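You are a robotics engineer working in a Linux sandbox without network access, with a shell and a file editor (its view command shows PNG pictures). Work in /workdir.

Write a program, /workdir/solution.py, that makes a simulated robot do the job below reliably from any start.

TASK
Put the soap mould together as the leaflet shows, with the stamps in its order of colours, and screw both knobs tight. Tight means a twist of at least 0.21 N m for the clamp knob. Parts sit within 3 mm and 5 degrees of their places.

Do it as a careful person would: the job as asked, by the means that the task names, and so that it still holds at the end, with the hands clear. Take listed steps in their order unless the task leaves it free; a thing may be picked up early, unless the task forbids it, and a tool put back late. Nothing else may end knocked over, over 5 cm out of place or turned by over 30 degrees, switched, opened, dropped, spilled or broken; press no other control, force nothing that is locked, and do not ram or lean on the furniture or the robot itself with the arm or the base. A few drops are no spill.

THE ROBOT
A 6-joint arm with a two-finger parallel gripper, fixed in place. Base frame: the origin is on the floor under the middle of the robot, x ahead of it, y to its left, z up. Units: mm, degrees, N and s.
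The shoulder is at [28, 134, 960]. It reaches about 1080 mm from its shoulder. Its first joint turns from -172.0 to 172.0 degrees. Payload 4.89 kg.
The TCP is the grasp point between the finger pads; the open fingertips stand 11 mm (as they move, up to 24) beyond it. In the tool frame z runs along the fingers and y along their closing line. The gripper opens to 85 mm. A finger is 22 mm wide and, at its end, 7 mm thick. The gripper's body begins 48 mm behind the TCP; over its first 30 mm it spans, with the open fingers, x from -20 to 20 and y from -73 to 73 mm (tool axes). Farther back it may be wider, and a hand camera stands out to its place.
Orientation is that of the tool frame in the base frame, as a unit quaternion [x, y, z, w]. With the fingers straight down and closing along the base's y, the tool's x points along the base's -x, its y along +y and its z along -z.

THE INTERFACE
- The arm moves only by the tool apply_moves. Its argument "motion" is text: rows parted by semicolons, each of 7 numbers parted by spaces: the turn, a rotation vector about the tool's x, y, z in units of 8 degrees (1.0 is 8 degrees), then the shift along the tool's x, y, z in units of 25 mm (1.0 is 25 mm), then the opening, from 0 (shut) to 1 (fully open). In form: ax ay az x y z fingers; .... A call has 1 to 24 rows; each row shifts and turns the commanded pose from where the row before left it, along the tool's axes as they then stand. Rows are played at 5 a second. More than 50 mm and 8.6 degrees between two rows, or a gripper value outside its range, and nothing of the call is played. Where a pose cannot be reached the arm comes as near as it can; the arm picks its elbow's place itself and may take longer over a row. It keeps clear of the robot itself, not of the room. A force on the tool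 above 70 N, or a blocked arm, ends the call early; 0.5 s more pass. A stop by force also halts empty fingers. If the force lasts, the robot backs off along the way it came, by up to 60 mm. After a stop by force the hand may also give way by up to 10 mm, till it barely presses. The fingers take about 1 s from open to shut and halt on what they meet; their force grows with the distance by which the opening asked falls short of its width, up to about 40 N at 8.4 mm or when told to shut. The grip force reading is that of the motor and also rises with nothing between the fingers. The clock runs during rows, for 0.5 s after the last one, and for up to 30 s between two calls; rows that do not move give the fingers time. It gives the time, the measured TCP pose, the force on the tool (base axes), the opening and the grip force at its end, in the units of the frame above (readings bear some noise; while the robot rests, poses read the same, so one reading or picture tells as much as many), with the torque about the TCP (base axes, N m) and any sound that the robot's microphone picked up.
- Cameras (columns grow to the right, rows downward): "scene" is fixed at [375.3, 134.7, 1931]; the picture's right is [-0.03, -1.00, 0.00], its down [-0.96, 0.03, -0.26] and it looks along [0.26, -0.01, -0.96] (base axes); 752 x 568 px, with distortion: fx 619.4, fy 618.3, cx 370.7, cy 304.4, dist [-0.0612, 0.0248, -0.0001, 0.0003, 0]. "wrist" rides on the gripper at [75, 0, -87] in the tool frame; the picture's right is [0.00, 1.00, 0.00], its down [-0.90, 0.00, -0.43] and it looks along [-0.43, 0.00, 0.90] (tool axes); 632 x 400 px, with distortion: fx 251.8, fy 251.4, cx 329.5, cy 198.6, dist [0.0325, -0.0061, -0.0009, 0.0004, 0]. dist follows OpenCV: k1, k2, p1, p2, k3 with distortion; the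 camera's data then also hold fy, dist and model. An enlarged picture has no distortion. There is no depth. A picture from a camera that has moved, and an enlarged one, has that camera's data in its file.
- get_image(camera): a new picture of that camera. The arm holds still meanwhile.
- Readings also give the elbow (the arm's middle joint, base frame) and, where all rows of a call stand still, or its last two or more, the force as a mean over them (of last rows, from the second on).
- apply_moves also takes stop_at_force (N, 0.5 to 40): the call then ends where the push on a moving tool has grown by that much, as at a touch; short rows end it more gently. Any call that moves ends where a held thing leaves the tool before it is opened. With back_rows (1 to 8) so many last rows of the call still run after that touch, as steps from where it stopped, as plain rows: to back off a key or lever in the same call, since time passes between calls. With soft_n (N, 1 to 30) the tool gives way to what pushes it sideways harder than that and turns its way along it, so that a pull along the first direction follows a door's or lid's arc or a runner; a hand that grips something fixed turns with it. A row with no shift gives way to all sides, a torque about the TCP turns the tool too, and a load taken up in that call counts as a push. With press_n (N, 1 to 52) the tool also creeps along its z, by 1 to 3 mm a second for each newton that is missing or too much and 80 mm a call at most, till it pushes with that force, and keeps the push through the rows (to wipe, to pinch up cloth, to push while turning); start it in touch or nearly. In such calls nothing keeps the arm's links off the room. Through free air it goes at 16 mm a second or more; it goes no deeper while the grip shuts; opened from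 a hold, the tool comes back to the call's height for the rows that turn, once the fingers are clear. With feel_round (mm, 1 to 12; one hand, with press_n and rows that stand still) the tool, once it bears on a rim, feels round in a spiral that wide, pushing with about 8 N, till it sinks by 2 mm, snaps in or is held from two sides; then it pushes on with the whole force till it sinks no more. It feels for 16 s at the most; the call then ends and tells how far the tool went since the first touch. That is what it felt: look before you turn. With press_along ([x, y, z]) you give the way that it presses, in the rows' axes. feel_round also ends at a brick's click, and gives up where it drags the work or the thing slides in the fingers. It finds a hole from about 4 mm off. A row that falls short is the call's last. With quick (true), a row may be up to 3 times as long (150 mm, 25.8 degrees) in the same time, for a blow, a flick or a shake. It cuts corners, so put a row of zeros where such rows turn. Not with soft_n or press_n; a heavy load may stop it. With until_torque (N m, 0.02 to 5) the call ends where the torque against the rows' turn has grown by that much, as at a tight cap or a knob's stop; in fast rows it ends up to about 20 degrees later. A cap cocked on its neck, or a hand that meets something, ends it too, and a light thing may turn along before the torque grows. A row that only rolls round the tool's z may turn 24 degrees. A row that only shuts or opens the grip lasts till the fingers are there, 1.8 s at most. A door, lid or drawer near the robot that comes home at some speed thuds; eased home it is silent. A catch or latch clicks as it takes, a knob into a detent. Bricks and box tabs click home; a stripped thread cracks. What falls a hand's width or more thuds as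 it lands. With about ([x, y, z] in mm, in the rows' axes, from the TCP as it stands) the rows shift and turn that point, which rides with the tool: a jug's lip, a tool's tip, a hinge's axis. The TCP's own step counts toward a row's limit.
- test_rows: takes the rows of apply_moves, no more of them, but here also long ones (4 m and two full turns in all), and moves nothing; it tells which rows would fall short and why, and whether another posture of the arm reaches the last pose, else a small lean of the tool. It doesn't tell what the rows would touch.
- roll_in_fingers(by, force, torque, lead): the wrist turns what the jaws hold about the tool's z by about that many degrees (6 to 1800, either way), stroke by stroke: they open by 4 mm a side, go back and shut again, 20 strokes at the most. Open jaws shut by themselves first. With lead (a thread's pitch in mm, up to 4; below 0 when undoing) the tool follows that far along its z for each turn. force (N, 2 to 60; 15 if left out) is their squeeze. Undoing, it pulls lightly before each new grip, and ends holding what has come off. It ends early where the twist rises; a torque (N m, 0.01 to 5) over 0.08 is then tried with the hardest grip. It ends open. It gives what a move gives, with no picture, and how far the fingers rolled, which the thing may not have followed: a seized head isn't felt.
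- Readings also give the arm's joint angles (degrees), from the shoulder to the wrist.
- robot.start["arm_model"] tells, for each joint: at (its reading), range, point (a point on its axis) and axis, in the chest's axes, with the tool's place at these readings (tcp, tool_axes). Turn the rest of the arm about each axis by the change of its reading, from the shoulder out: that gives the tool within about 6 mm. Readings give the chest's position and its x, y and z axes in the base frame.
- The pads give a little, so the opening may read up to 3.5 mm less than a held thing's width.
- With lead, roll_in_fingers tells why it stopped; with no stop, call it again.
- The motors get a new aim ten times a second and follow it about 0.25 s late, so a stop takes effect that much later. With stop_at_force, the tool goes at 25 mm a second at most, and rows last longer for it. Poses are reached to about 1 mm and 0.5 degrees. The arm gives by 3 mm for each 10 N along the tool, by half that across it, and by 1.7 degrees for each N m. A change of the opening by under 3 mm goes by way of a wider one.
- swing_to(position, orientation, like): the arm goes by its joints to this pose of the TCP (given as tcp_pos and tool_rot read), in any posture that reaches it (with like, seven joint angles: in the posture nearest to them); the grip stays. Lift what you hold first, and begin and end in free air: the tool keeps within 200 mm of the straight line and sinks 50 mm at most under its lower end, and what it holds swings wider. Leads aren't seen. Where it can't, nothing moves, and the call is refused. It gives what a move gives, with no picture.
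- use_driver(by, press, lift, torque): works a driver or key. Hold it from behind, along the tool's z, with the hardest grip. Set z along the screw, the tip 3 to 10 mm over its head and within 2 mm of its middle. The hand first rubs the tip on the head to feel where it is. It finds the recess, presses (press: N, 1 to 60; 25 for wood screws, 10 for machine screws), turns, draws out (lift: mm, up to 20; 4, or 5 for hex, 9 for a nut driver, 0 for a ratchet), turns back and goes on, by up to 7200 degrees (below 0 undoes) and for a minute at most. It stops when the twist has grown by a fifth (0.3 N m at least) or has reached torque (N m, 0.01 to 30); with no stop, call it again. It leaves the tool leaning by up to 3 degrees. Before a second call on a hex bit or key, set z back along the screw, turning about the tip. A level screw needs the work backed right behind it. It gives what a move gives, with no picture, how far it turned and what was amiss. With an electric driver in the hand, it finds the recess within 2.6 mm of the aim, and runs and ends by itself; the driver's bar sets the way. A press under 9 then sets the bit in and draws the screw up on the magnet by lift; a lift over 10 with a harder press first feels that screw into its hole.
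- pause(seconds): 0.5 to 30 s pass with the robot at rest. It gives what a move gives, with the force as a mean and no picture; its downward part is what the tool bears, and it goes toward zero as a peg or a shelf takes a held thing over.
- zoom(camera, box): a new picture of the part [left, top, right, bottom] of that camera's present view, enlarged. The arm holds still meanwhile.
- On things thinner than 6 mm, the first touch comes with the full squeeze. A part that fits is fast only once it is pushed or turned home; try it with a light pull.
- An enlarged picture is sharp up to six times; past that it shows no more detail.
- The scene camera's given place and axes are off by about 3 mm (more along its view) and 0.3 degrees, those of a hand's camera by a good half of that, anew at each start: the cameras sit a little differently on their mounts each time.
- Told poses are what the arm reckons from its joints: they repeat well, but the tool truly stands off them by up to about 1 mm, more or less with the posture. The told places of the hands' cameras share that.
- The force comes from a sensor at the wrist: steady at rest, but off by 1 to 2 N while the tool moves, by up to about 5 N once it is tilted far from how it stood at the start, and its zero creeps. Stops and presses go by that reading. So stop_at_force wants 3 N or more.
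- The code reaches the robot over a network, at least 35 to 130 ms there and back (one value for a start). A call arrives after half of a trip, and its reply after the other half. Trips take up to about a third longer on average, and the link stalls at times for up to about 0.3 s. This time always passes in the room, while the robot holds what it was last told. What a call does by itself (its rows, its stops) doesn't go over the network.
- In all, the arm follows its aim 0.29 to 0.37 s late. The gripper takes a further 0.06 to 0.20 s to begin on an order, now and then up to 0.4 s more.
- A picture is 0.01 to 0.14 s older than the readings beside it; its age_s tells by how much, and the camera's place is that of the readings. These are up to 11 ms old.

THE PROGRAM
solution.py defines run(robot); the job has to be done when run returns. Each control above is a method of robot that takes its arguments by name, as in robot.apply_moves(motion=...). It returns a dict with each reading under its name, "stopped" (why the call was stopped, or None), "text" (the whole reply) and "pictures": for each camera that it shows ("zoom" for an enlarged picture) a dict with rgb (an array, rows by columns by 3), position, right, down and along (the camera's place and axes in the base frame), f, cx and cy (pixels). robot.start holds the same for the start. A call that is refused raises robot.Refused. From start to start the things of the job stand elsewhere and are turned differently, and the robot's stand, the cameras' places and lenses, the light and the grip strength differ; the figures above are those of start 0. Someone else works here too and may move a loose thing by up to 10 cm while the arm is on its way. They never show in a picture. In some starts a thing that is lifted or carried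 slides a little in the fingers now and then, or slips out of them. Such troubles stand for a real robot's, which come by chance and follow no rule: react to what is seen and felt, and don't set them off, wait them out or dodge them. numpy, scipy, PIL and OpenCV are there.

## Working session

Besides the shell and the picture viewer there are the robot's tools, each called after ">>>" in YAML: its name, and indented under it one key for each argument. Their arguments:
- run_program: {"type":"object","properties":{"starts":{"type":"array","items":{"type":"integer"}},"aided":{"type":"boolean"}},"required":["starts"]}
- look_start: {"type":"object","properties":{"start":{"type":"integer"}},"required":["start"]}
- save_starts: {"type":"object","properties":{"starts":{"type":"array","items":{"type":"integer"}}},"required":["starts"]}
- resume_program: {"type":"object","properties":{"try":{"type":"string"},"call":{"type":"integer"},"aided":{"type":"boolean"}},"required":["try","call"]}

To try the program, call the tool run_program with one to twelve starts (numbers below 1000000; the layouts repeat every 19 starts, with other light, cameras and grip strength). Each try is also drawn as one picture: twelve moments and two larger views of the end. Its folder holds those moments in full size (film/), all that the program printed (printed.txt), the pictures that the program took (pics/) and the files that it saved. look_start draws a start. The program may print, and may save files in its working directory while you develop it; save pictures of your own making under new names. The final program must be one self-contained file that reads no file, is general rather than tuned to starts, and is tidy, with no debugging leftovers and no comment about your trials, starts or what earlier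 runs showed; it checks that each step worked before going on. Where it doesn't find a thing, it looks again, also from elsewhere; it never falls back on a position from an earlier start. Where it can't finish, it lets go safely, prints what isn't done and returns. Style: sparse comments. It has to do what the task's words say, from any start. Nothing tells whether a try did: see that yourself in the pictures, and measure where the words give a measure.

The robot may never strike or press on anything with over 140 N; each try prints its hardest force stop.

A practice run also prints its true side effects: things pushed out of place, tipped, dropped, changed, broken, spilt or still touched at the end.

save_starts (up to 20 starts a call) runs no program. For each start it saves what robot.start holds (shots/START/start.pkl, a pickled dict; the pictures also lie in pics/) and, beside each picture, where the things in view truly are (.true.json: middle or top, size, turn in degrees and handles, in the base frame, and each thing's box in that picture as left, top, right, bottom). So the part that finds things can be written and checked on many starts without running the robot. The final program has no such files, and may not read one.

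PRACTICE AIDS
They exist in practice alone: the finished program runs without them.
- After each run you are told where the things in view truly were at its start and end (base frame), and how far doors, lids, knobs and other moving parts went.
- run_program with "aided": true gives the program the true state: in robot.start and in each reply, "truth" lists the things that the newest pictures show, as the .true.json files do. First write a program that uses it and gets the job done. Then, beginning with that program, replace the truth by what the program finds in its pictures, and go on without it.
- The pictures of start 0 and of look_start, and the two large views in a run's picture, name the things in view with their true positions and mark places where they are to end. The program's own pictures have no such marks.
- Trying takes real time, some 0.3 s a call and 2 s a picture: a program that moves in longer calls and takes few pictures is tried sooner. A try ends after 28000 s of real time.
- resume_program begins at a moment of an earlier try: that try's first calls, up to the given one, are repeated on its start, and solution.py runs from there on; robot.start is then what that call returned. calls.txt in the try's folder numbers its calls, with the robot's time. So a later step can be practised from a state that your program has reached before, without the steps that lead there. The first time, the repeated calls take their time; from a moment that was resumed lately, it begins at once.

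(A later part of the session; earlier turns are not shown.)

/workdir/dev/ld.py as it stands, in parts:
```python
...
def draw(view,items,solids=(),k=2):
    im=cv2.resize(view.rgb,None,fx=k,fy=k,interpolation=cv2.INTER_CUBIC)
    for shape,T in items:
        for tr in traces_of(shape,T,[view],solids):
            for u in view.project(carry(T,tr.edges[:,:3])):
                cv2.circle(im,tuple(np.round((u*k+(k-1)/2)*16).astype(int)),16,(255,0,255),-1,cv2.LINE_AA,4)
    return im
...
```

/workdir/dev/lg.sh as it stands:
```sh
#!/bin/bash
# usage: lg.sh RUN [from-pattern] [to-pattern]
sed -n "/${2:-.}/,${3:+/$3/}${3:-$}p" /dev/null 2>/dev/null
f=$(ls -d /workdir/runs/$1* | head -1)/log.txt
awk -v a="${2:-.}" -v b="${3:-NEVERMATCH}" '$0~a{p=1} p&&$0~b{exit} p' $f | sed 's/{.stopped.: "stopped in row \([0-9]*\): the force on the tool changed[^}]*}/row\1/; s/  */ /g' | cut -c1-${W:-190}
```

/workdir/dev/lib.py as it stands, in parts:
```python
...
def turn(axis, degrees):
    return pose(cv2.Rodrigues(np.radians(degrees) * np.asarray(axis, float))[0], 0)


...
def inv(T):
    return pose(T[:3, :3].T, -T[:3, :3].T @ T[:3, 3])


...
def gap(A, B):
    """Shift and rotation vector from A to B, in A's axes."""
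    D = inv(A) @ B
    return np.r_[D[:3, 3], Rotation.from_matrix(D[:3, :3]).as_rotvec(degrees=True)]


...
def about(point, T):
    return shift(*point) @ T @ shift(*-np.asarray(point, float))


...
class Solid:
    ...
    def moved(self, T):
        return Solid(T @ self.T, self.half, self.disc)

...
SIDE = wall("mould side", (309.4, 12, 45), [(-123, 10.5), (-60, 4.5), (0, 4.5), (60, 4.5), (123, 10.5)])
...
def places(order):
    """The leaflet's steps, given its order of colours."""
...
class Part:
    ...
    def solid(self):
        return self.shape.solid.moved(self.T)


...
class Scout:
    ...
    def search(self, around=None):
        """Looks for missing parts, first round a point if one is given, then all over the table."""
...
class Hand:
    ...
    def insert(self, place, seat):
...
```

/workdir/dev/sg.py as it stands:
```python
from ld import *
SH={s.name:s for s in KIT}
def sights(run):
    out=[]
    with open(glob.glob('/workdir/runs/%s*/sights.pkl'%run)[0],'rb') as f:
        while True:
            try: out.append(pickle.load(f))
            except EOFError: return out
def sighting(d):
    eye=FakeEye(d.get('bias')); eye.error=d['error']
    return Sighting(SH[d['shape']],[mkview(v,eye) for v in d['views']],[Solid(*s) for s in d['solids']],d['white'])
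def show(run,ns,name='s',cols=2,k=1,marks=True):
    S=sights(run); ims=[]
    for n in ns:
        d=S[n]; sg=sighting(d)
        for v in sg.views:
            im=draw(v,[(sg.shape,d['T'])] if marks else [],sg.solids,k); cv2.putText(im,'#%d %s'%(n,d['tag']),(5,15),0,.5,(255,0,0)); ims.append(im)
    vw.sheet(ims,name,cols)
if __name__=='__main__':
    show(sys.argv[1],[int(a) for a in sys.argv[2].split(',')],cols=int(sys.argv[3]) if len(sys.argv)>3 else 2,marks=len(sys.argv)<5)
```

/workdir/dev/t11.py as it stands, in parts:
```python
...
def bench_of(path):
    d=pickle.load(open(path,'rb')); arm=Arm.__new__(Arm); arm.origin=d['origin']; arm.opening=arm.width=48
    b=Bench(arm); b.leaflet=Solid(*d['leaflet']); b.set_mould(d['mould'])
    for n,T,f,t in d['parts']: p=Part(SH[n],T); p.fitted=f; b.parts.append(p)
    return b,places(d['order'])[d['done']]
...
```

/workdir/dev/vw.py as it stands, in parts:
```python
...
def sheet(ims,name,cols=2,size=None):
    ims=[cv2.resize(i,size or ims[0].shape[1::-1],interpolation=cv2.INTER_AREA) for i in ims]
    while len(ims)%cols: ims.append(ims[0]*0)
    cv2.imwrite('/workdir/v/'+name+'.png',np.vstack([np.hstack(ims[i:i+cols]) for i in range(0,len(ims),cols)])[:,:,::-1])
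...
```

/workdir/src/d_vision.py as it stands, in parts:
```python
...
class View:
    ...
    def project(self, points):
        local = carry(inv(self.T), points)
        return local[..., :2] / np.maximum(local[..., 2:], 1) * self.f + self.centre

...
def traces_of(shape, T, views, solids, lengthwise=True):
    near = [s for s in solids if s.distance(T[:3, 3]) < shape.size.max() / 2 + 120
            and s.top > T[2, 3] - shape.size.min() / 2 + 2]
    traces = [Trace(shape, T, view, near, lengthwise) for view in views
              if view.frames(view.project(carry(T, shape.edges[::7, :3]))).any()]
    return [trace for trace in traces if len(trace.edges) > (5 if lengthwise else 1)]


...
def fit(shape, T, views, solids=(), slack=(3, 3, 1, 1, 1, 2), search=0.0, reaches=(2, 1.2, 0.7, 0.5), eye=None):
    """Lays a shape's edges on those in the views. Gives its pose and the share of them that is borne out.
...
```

View /workdir/v/s.png

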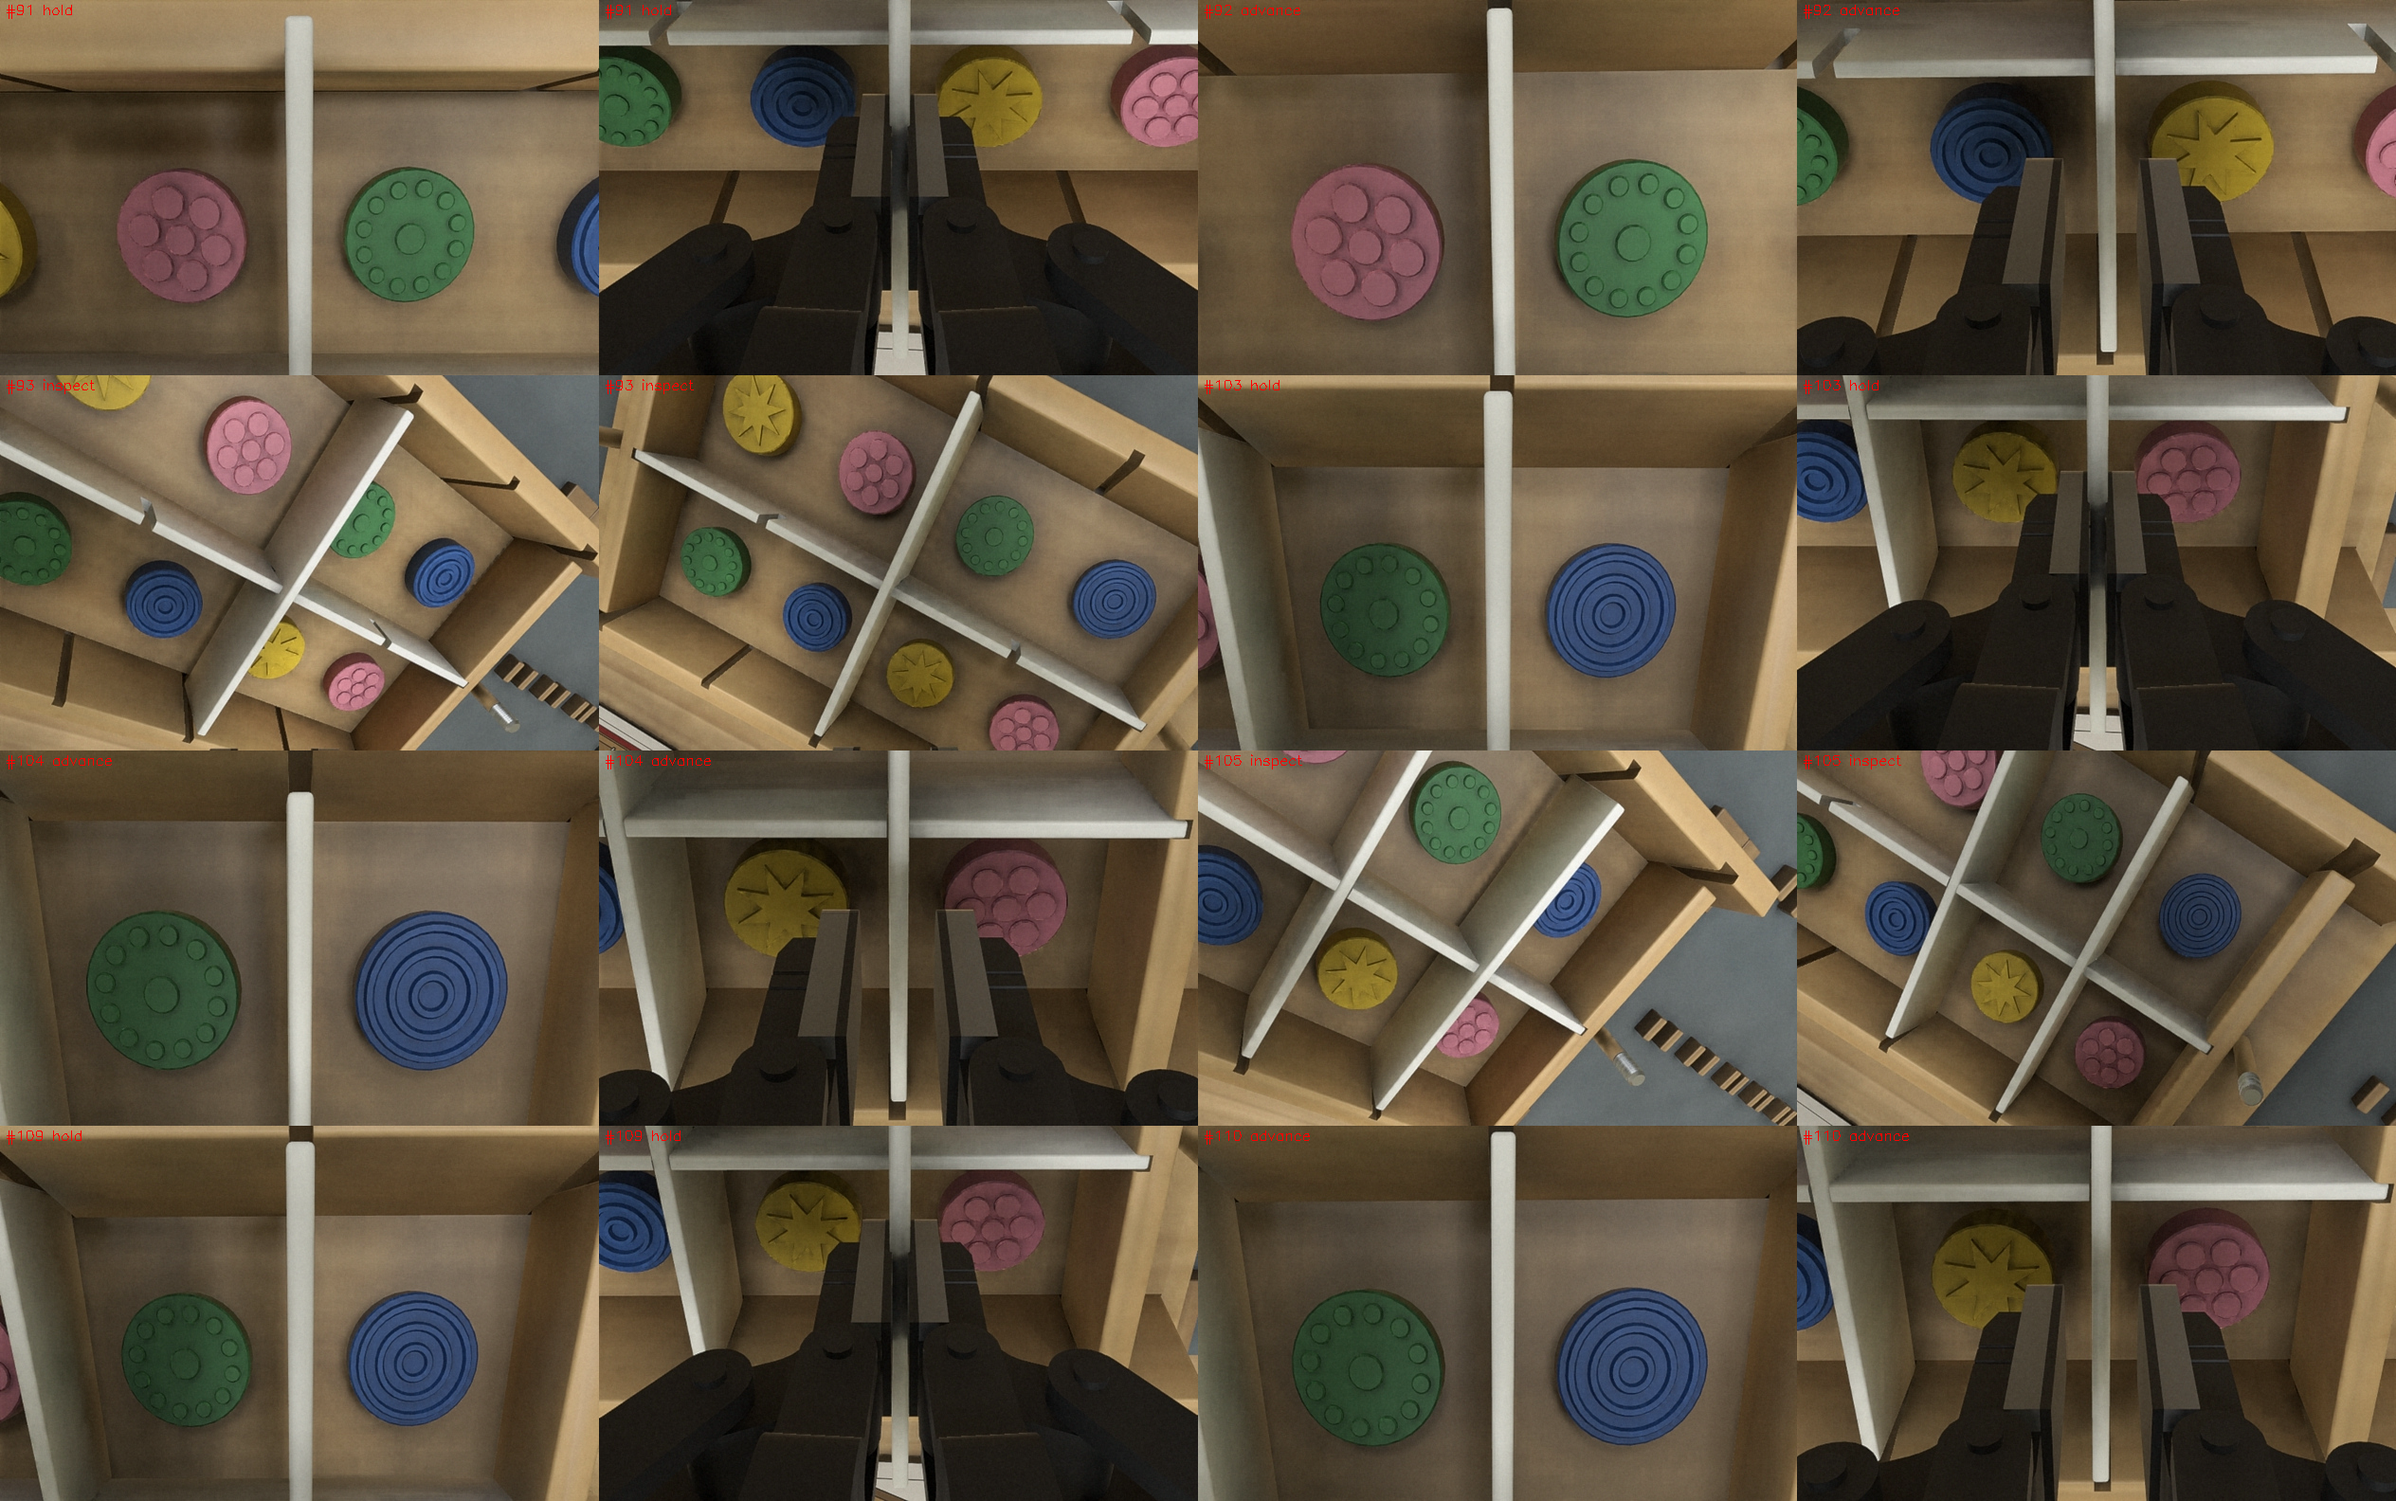

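```bash
cd /workdir; cat > dev/t31.py <<'EOF'
from sg import *
from t11 import bench_of
run=sys.argv[1]; ns=[int(a) for a in sys.argv[2].split(',')]
b,_=bench_of(sorted(glob.glob('runs/%s/state*.pkl'%run))[-1]); S=sights(run)
PL=places(['green']*8)
for n in ns:
    d=S[n]; sg=sighting(d); out=[]
    for i in (8,9,10,11,12):
        pl=PL[i]; seat=b.mould@pl.T
        if not any(np.linalg.norm(s.T[:3,3]-seat[:3,3])<3 for s in sg.solids): continue
        sol=[s for s in sg.solids if np.linalg.norm(s.T[:3,3]-seat[:3,3])>3 or abs(s.half[0]*2-pl.shape.size[0])>1]+[sg.shape.solid.moved(d['T'])]
        best=None
        for roll in ((-16,-12,-8,-4,0,4,8,12,16) if pl.shape is SIDE else (0,)):
            G=seat@about((0,0,-17.5),turn(X,roll))
            tr=traces_of(pl.shape,G,sg.views,sol)
            if sum(len(t.edges) for t in tr)<25: continue
            T,s=fit(pl.shape,G,sg.views,sol,(0.5,1,0.3,2,0.1,0.3),0,(1.5,1,0.6))
            if best is None or s>best[1]: best=T,s
        if best:
            L=inv(b.mould)@best[0]; out.append('%d:x%.1f y%.1f z%.1f r%.1f (%.2f)'%(i,*(L-pl.T)[:3,3],gap(seat,best[0])[3],best[1]))
    print(n,d['tag'],d['shape'][:9],*out,flush=True)
EOF
./py dev/t31.py 038_start237 68,72,73,74,78,79,80,84,85,86,90,91,92,93,98,103,104,105
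```

```text
68 advance mould sid
72 hold mould end 8:x-0.0 y-0.2 z-0.1 r1.2 (0.81) 9:x0.1 y-0.4 z-0.0 r-0.2 (0.94)
73 hold mould end 8:x0.0 y-0.1 z0.0 r0.9 (0.66) 9:x-0.0 y-0.4 z0.1 r0.6 (0.92)
74 advance mould end 8:x-0.9 y0.2 z-0.0 r-4.3 (0.73) 9:x0.2 y-0.3 z-0.0 r-0.3 (0.92)
78 hold mould end 8:x0.6 y-0.2 z0.1 r0.1 (0.81) 9:x0.2 y-0.1 z0.0 r-0.2 (0.94)
79 hold mould end 8:x-4.3 y0.1 z-0.5 r-11.9 (0.63) 9:x0.4 y0.1 z0.1 r-0.2 (0.93)
80 advance mould end 8:x0.6 y0.0 z0.1 r0.4 (0.66) 9:x0.2 y-0.1 z0.0 r-0.2 (0.91)
84 hold long divi 8:x0.7 y0.5 z0.2 r0.2 (0.89) 9:x0.4 y0.4 z0.2 r0.3 (0.94)
85 hold long divi 8:x0.8 y0.3 z0.3 r-0.3 (0.88) 9:x0.3 y0.3 z0.2 r-0.1 (0.94)
86 advance long divi 8:x-4.3 y0.0 z-0.5 r-18.0 (0.79) 9:x0.1 y0.3 z0.1 r-0.1 (0.94)
90 hold short div 8:x0.7 y0.1 z0.1 r0.1 (0.75) 9:x0.7 y0.4 z0.2 r1.3 (0.95) 12:x-0.3 y0.4 z0.3 r-0.3 (0.95)
91 hold short div 8:x-4.4 y0.0 z-0.6 r-16.1 (0.55) 9:x0.1 y-0.0 z0.0 r0.4 (0.92) 12:x0.3 y1.0 z0.6 r-0.7 (0.95)
92 advance short div 8:x4.7 y0.3 z-0.7 r15.1 (0.65) 9:x-4.7 y-0.8 z-0.4 r13.2 (0.84) 12:x-0.8 y0.7 z0.6 r0.2 (0.95)
93 inspect short div 8:x4.5 y0.2 z0.4 r12.6 (0.86) 9:x-4.1 y0.6 z0.4 r12.2 (0.97) 10:x0.0 y0.9 z0.3 r-0.3 (0.95) 11:x0.0 y-0.9 z0.0 r-0.7 (0.91) 12:x-0.5 y0.8 z0.6 r0.2 (0.98)
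98 advance short div 8:x3.5 y0.6 z-0.3 r9.2 (0.73) 9:x-1.4 y0.2 z-0.0 r3.0 (0.86) 12:x0.3 y0.5 z0.3 r-0.2 (0.95)
103 hold short div 8:x2.4 y-0.2 z-0.2 r9.1 (0.64) 9:x-4.2 y0.4 z-0.5 r11.9 (0.93) 10:x-0.0 y1.0 z-0.0 r-0.7 (0.94) 12:x0.6 y0.0 z0.0 r-0.6 (0.93)
104 advance short div 8:x4.5 y0.3 z-0.7 r14.2 (0.75) 9:x-5.4 y0.2 z-0.8 r15.5 (0.88) 10:x-0.0 y0.9 z0.0 r-0.6 (0.90) 12:x1.7 y-0.0 z0.1 r-0.2 (0.93)
105 inspect short div 8:x4.3 y0.4 z0.1 r11.8 (0.88) 9:x-4.4 y0.7 z0.0 r12.6 (0.98) 10:x0.0 y0.8 z-0.1 r-0.3 (0.97) 12:x1.1 y-0.1 z0.0 r-1.9 (0.56)
```

```bash
cd /workdir; cat > dev/t32.py <<'EOF'
import re,glob,numpy as np
rows=[]
def vec(s): return np.array([float(v) for v in s.split()])
for f in sorted(glob.glob('runs/03[48]_*/log.txt')+glob.glob('runs/039_*/log.txt')):
    pl=tip=push=None
    for l in open(f):
        m=re.search(r'PLACE (\d+)',l)
        if m: pl=int(m[1])
        m=re.search(r'tip (\w+) F \[(.*?)\]',l)
        if m:
            tip=vec(m[2])
            if m[1]=='False': print(f[5:17],pl,'TIP FALSE',tip)
        m=re.search(r'push (\w+) \[(.*?)\] F \[(.*?)\]',l)
        if m:
            push=vec(m[2]),vec(m[3])
            if m[1]=='False' and pl>7 and pl<16: print(f[5:17],pl,'PUSH FALSE',*push)
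        m=re.search(r' drop \[(.*?)\]',l)
        if m and m[1]: rows.append((f[5:17],pl,tip,push,vec(m[1])[0]))
np.set_printoptions(precision=1,suppress=True)
print(len(rows))
for r in rows:
    d=r[3][1]-r[2]
    if r[4]>1.2 or np.abs(d[:2]).max()>1.8: print(r[0],r[1],'tip',r[2],'off',r[3][0],'dF',d,'drop',r[4])
for name,ps in (('ends',(10,11)),('long',(12,)),('shorts',(13,14,15))):
    a=np.array([np.r_[r[3][0],r[3][1]-r[2]] for r in rows if r[1] in ps and r[4]<1.2]); print(name,len(a),a.mean(0).round(2).tolist(),a.std(0).round(2).tolist())
EOF
./py dev/t32.py
```

```text
038_start232 9 PUSH FALSE [-0.3 -0.3  5.8] [ 0.5 -0.4  1.6]
038_start237 15 PUSH FALSE [0.4 0.1 2.4] [-1.7  0.4 10. ]
038_start240 14 PUSH FALSE [0.7 0.2 6.4] [ 0.3 -0.6  0.9]
038_start241 15 PUSH FALSE [ 0.2 -0.4  2.2] [-1.6 -0.2 12.4]
123
038_start232 10 tip [ 0.5 -0.4 -0.3] off [-0.1  0.2 -1.2] dF [0.6 0.3 2.9] drop 11.1
038_start237 13 tip [0.2 0.2 0.2] off [-0.9  0.9 -1.4] dF [-3.1 -1.   3.4] drop 7.2
038_start237 14 tip [-0.3 -0.1  0.9] off [ 1.5 -0.2 -1.4] dF [3.  0.7 0.9] drop 4.8
038_start237 14 tip [ 0.3  0.  -0.2] off [-1.2 -0.3 -1.9] dF [-3.8  0.   2.3] drop 7.2
038_start237 14 tip [ 0.1  0.3 -0.3] off [ 1.4 -0.3 -1.1] dF [3.9 0.5 2.9] drop 4.0
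038_start237 15 tip [0.3 0.5 0.7] off [0.1 0.6 1.1] dF [-1.2 -0.6  7.1] drop 10.0
038_start240 14 tip [ 0.5 -0.8 -0.5] off [-0.3 -0.5 -0.9] dF [-3.9 -0.9  2.9] drop 7.2
ends 42 [0.04, 0.09, -2.34, 0.21, 0.03, 0.04] [0.39, 0.37, 0.42, 0.46, 0.59, 0.89]
long 20 [0.08, 0.16, -2.53, 0.22, 0.01, 0.14] [0.39, 0.31, 0.46, 0.47, 0.35, 0.31]
shorts 54 [0.15, 0.2, -2.39, 0.0, -0.3, 0.01] [0.33, 0.26, 0.41, 0.44, 0.74, 0.44]
```

```bash
cd /workdir; W=135 dev/lg.sh 038_start240 "DROP short" | grep -v "stock#\|apply_moves row" | head -64
```

```text
 700 980.4 DROP short divider 0.6837761000819118 [-20.8 113.2 108.8 0.3 -0.2 0.1]
 702 984.1 TROUBLE dropped on purpose
 753 1049.3 inspect#122 short divider [-63.6 376. 29.3 -1.1 -0.1 0. ] [-0.7 -1.3 -0.4] 0.02
 753 1049.3 TROUBLE a short divider is not where it was
 803 1121.7 inspect#131 short divider [-60.4 380.3 2.2 0.5 -0.1 -0. ] [-0.3 -0.3 0.1] 0.97
 803 1121.7 plan stage c9.6 play 14 tool [-44.5 376.4 30. 161.5 0.1 180. ] -> [-44. 302. 30.4 180. 0. 180. ]
 806 1144.4 pick#132 [ 0.3 0.1 0.2 -0.2 -0.1 -0. ] 0.93
 816 1156.8 hold#133 [-0.4 0.2 -0.8 -0. -0.3 0. ] 0.93 w 4.1 
 819 1160.4 hold#134 [-0. 0. -0.1 -0. 0. -0. ] 0.93 w 4.1 
 824 1170.4 push True [-0.3 0. 0.4] F [-1.3 -2.1 5.8] w 4.1
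 831 1180.0 inspect#135 short divider [-60. 301.8 2. 0.4 -0.1 0.3] [ 0.2 -0.3 -0.3] 0.95
 831 1180.0 plan final c3.1 play 14 tool [ -44. 301.7 30.4 179.6 0.1 -179.7] -> [ 16. -0. 48.4 180. 0. 180. ]
 834 1184.4 pick#136 [-0.2 0.1 0.1 -0. -0.1 -0. ] 0.92
 845 1198.3 hold#137 [-0.2 0.3 -0. 0.1 0. 0. ] 0.93 w 4.1 
 848 1203.2 hold#138 [-0. 0.1 -0. -0. -0. -0.1] 0.89 w 4.1 
 852 1211.0 hold#139 [-0. -0.1 -0. -0. 0. 0. ] 0.92 w 4.1 
 852 1211.0 tip True F [ 0.7 -1.3 -0.8] M [0.22, 0.09, 0.05]
 853 1215.0 push True [-0.2 0.6 -1.8] F [-0. -1.6 -0.7] w 4.1
 860 1224.3 drop [0.1]
 862 1224.3 advance#140 [ 0. 0.3 0.5 -0.1 -0.1 0.1] 0.92
 862 1224.3 PLACE 14 short divider
 866 1230.0 inspect#141 short divider [-59.1 418.6 30.3 2.2 3.8 0.2] [ 1.4 1.5 -3.4] 0.22
 866 1230.0 TROUBLE a short divider is not where it was
 916 1299.6 inspect#150 short divider [-63. 415.2 9.9 1.7 -0.1 0. ] [-0.1 -3. 11.2] 0.49
 916 1299.6 TROUBLE a short divider is not where it was
 966 1369.9 inspect#159 short divider [-59.8 419.4 11.4 -0.4 -0.1 0. ] [ 1.9 4.8 -3. ] 0.53
 966 1369.9 TROUBLE a short divider is not where it was
 975 1377.8 mould [665.5 175.4 766.7] 0.02
1024 1447.3 inspect#168 short divider [-64.8 397.1 56.3 2. 0.5 0.4] [-0.4 -4.1 0.7] -0.22
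1024 1447.3 TROUBLE a short divider is not where it was
1074 1517.7 inspect#177 short divider [-60.4 419.2 2.2 0.4 -0.1 0. ] [-0.3 -0.4 -0. ] 0.95
1074 1517.7 plan final c3.1 play 14 tool [ -44.4 419. 30.6 179.6 0.1 -180. ] -> [ 16. 60. 48.4 180. 0. 180. ]
1077 1522.2 pick#178 [ 0.1 0.2 0.2 -0.1 -0.1 -0. ] 0.94
1088 1536.2 hold#179 [0.4 0.3 0.2 0.1 0.1 0. ] 0.93 w 4.1 
1091 1541.5 hold#180 [-0. -0. -0. -0. -0. -0.] 0.93 w 4.1 
1095 1549.0 hold#181 [-0. -0. -0.1 -0. 0. -0. ] 0.92 w 4.1 
1095 1549.0 tip True F [ 0.3 -0.5 -0.5] M [0.11, 0.05, 0.03]
1098 1558.3 push False [0.7 0.2 6.4] F [ 0.3 -0.6 0.9] w 4.1
1102 1561.9 hold#182 [-0. -0. -0. -0. 0. 0.] 0.93 w 4.1 
1106 1569.5 hold#183 [-0. 0. -0.1 -0. 0. -0.1] 0.90 w 4.1 
1106 1569.5 tip True F [ 0.5 -0.8 -0.5] M [0.14, 0.08, 0.05]
1109 1579.3 push True [-0.3 -0.5 -0.9] F [-3.4 -1.7 2.4] w 4.1
1116 1588.7 drop [7.2]
1118 1588.7 advance#184 [ 0.2 0.4 -0.7 -0.3 -0. 0.1] 0.94
1168 1656.4 inspect#193 short divider [ 0.6 61.3 25.7 -0.4 -0.2 0.1] [ 0.4 0.9 -0.9] 0.59
1168 1656.4 TROUBLE a short divider is not where it was
1189 1677.7 inspect#200 short divider [ 3.3 60.5 19.8 0.2 0.1 -180. ] [-0. -0.1 -0.7] 0.92
1189 1677.7 plan final c4.1 play 14 tool [ 19.2 60.6 48.2 -179.8 0.1 -180. ] -> [ 16. 60. 48.4 180. 0. 180. ]
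1192 1681.5 pick#201 [ 0. 0.1 0. -0. -0. 0. ] 0.92
1195 1685.7 TROUBLE the fingers met something on their way in
1205 1693.6 mould [665.5 175.4 766.7] 0.02
1209 1700.6 inspect#202 short divider [ 3.3 60.7 19.9 -0.6 0. -179.9] [-0. -0.2 0.1] 0.91
1209 1700.6 plan final c4.0 play 14 tool [ 19.3 60.4 48.3 179.4 0. -179.9] -> [ 16. 60. 48.4 180. 0. 180. ]
1212 1704.2 pick#203 [-0. -0.2 0. 0. 0. 0. ] 0.92
1218 1713.0 TROUBLE the fingers met something on their way in
1225 1720.5 inspect#204 short divider [ 3.3 60.4 19.6 0.2 0.1 -179.9] [-0. 0.4 -0.3] 0.91
1225 1720.5 plan final c4.5 play 14 tool [ 37.3 60.6 48.1 -179.8 0.1 -179.9] -> [ 34. 60. 48.4 180. 0. 180. ]
1228 1724.5 pick#205 [-0. -0.1 0. 0. 0. 0. ] 0.85
1239 1738.9 hold#206 [ 0. 0.3 -0.1 0.1 0. -0. ] 0.89 w 4.1 
1242 1742.1 hold#207 [0.4 0. 0.4 0. 1.6 0. ] 0.91 w 4.1 
1242 1742.1 TROUBLE the short divider has slid in the fingers
1247 1749.1 hold#208 [0.5 0. 0.7 0. 0.2 0.1] 0.91 w 4.1 
1252 1758.7 push True [ 0.9 -0.2 -0.4] F [ 0.5 -1. 5.3] w 4.1
1259 1768.7 inspect#209 short divider [ 5.2 12.1 0.6 -3.6 -1.4 89.5] [ 1.4 -0.7 0.1] 0.15
```

```bash
cd /workdir
cat dev/t28.py; W=110 dev/lg.sh 038_start240 "DROP short" | head -12;  W=110 dev/lg.sh 038_start230 "DROP long" | head -12; W=110 dev/lg.sh 038_start246 "DROP mould" | head -12
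```

```text
from t11 import *
from sg import sights, sighting
import lib
def restock(run,n,state,shape,drop=None,xs=(-330,400),ys=(-665,665),heights=(MAT,TABLE,0,12,WALL_TOP)):
    S=sights(run); sg=sighting(S[n]); b,pl=bench_of('runs/%s/state%s.pkl'%(run,state))
    if drop: b.parts=[p for p in b.parts if not drop(b,p)]
    st=[sg.views[i:i+4] for i in range(0,len(sg.views),4)]
    rec=Sighting.recognise
    def r2(s,T,k):
        r=rec(s,T,k); print('   hint',L(b,T)[:3],'->',L(b,r[0]),round(r[1],2)); return r
    Sighting.recognise=r2; dd=Layer.discs
    def d2(s,sh):
        r=dd(s,sh); print('  discs',[(round(float(a),2),L(b,T)[:3].tolist()) for a,T in sorted(r,key=lambda h:-h[0])[:5]]); return r
    Layer.discs=d2
    k=len(b.parts); take_stock(st,b,xs,ys,sg.white,heights); Sighting.recognise=rec; Layer.discs=dd
    print('added',[(p.shape.name,L(b,p.T)) for p in b.parts[k:]])
    return b,sg,st
if __name__=='__main__':
    b,sg,st=restock('036_start225',12,'14',KNOB)
    T=b.frame@shift(-271.6,-357.1,-17.5)@turn(Z,1.8)
    s=Sighting(KNOB,sg.views,b.solids(),sg.white); r=s.recognise(T,4); print(L(b,r[0]),r[1])
    ims=[]
    for v in sg.views:
        u=v.project(T[:3,3])
        if v.frames(u,20):
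            im=draw(v,[],k=4); x,y=(u*4).astype(int); im=cv2.copyMakeBorder(im,200,200,200,200,0); ims.append(im[y:y+400,x:x+400])
    vw.sheet(ims,'s',5)
 700 980.4 DROP short divider 0.6837761000819118 [-20.8 113.2 108.8 0.3 -0.2 0.1]
 702 984.1 TROUBLE dropped on purpose
 719 992.5 stock#114 short divider [ -0.2 -41.3 20.5 0.7 -0.3 -89.9] 0.78
 719 992.5 stock#115 short divider [ 3.6 -3.9 -0.1 0.1 0.1 90.2] -0.03
 719 992.5 stock#116 short divider [ -7.7 -43.5 56. -2.4 -0.4 90.2] 0.53
 719 992.5 stock#117 short divider [ -2.6 -15.5 31.4 1.3 -1.2 -90.1] 0.73
 749 1015.6 stock#118 short divider [-62.2 417. 15. 0.6 -0.1 0. ] 0.83
 749 1015.6 stock#119 short divider [ -62.9 374.7 28.8 -177.7 0.5 0.1] 0.61
 749 1015.6 stock#120 short divider [-65.8 366.5 59.8 -1.4 -0.6 -0.3] 0.45
 749 1015.6 stock#121 short divider [-66.5 398.8 62.3 -1.2 1.4 0.6] 0.19
 753 1049.3 inspect#122 short divider [-63.6 376. 29.3 -1.1 -0.1 0. ] [-0.7 -1.3 -0.4] 0.02
 753 1049.3 TROUBLE a short divider is not where it was
 533 787.5 DROP long divider 0.628122104263168 [-30.8 123. 123.7 0.1 -0.1 51.4]
 535 791.0 TROUBLE dropped on purpose
 552 800.8 stock#85 long divider [-28.1 181.5 -11. 90.7 1.4 44.1] 0.39
 552 800.8 stock#86 long divider [-13.1 191.4 39.6 -88.9 2.3 44.1] 0.39
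 552 800.8 stock#87 long divider [-11. 195.5 17.5 -88.5 18.2 45.2] 0.46
 552 800.8 stock#88 long divider [-24.8 182.8 10.7 -88.5 12.2 44.8] 0.37
 582 823.4 stock#89 long divider [ 332.9 -165.8 30. 0. 0. 87. ] -0.03
 582 823.4 stock#90 long divider [367.9 -87.6 -7. -0. 0. -92.5] 0.00
 582 823.4 stock#91 long divider [ 370.4 -192.6 -7. 0. -0. 87.1] 0.00
 582 823.4 stock#92 long divider [ -14.8 383.3 -8. 179.1 0.8 -177.8] 0.03
 582 823.4 TROUBLE no long divider is to be seen
 613 866.6 stock#93 long divider [-14.3 413. 20.3 -0.3 -0.8 -0.3] 0.24
 284 390.5 DROP mould side 0.8924055070518784 [ 77.8 -0.1 114.7 -0.1 0.3 90.2]
 285 390.5 apply_moves {'heard': 'thud'} F [-0.2, -0.4, 0.2] w 37.6 0.0 z 841.4
 286 394.1 TROUBLE dropped on purpose
 303 403.5 stock#43 mould side [ 77.1 4.7 3.7 168.8 0.2 90. ] 0.38
 303 403.5 stock#44 mould side [-77.2 20.5 23.7 0.7 -0.2 90. ] 0.41
 303 403.5 stock#45 mould side [ 68.4 0.7 22.7 -179.8 -0.4 90.4] 0.31
 303 403.5 stock#46 mould side [136.9 -1. -15.1 103. -0.2 90.8] 0.96
 309 418.4 inspect#47 mould side [-199.9 0. 5.2 0.3 -0. -90. ] [-0.1 0.1 0.6] 0.99
 309 418.4 plan final c1.0 play 14 tool [-200.1 0. 34.2 -179.7 -0. -90. ] -> [ 78. -0. 46.5 -180. -0. 90. ]
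 312 423.6 pick#48 [ 0. -0.2 0. -0. -0. -0. ] 0.97
 321 432.5 hold#49 [-0.2 -0.2 0.1 -0. 0. 0. ] 0.96 w 12.0 
 326 442.4 hold#50 [-0.6 0.2 10.6 0.1 -0. -0. ] 0.89 w 12.0 SLID
```

```bash
cd /workdir; ./py - <<'EOF' 2>&1 | tail -3
import sys; sys.path.insert(0,'dev')
from sg import *
ims=[]
for run,n,pt in (('038_start240',114,(671,271,807)),('038_start230',85,(693,459,789)),('038_start246',46,(902,174,751))):
    S=sights(run); d=S[n]; sg=sighting(d)
    for k in range(0,12,4):
        v=min(sg.views[k:k+4],key=lambda v:np.linalg.norm((v.project(np.array(pt,float))-(316,200))/(316,200)))
        im=draw(v,[],sg.solids,1); cv2.putText(im,'%s #%d'%(run[-3:],n),(5,15),0,.5,(255,0,0)); ims.append(im)
vw.sheet(ims,'s',3)
EOF
```

```text
(no output)
```

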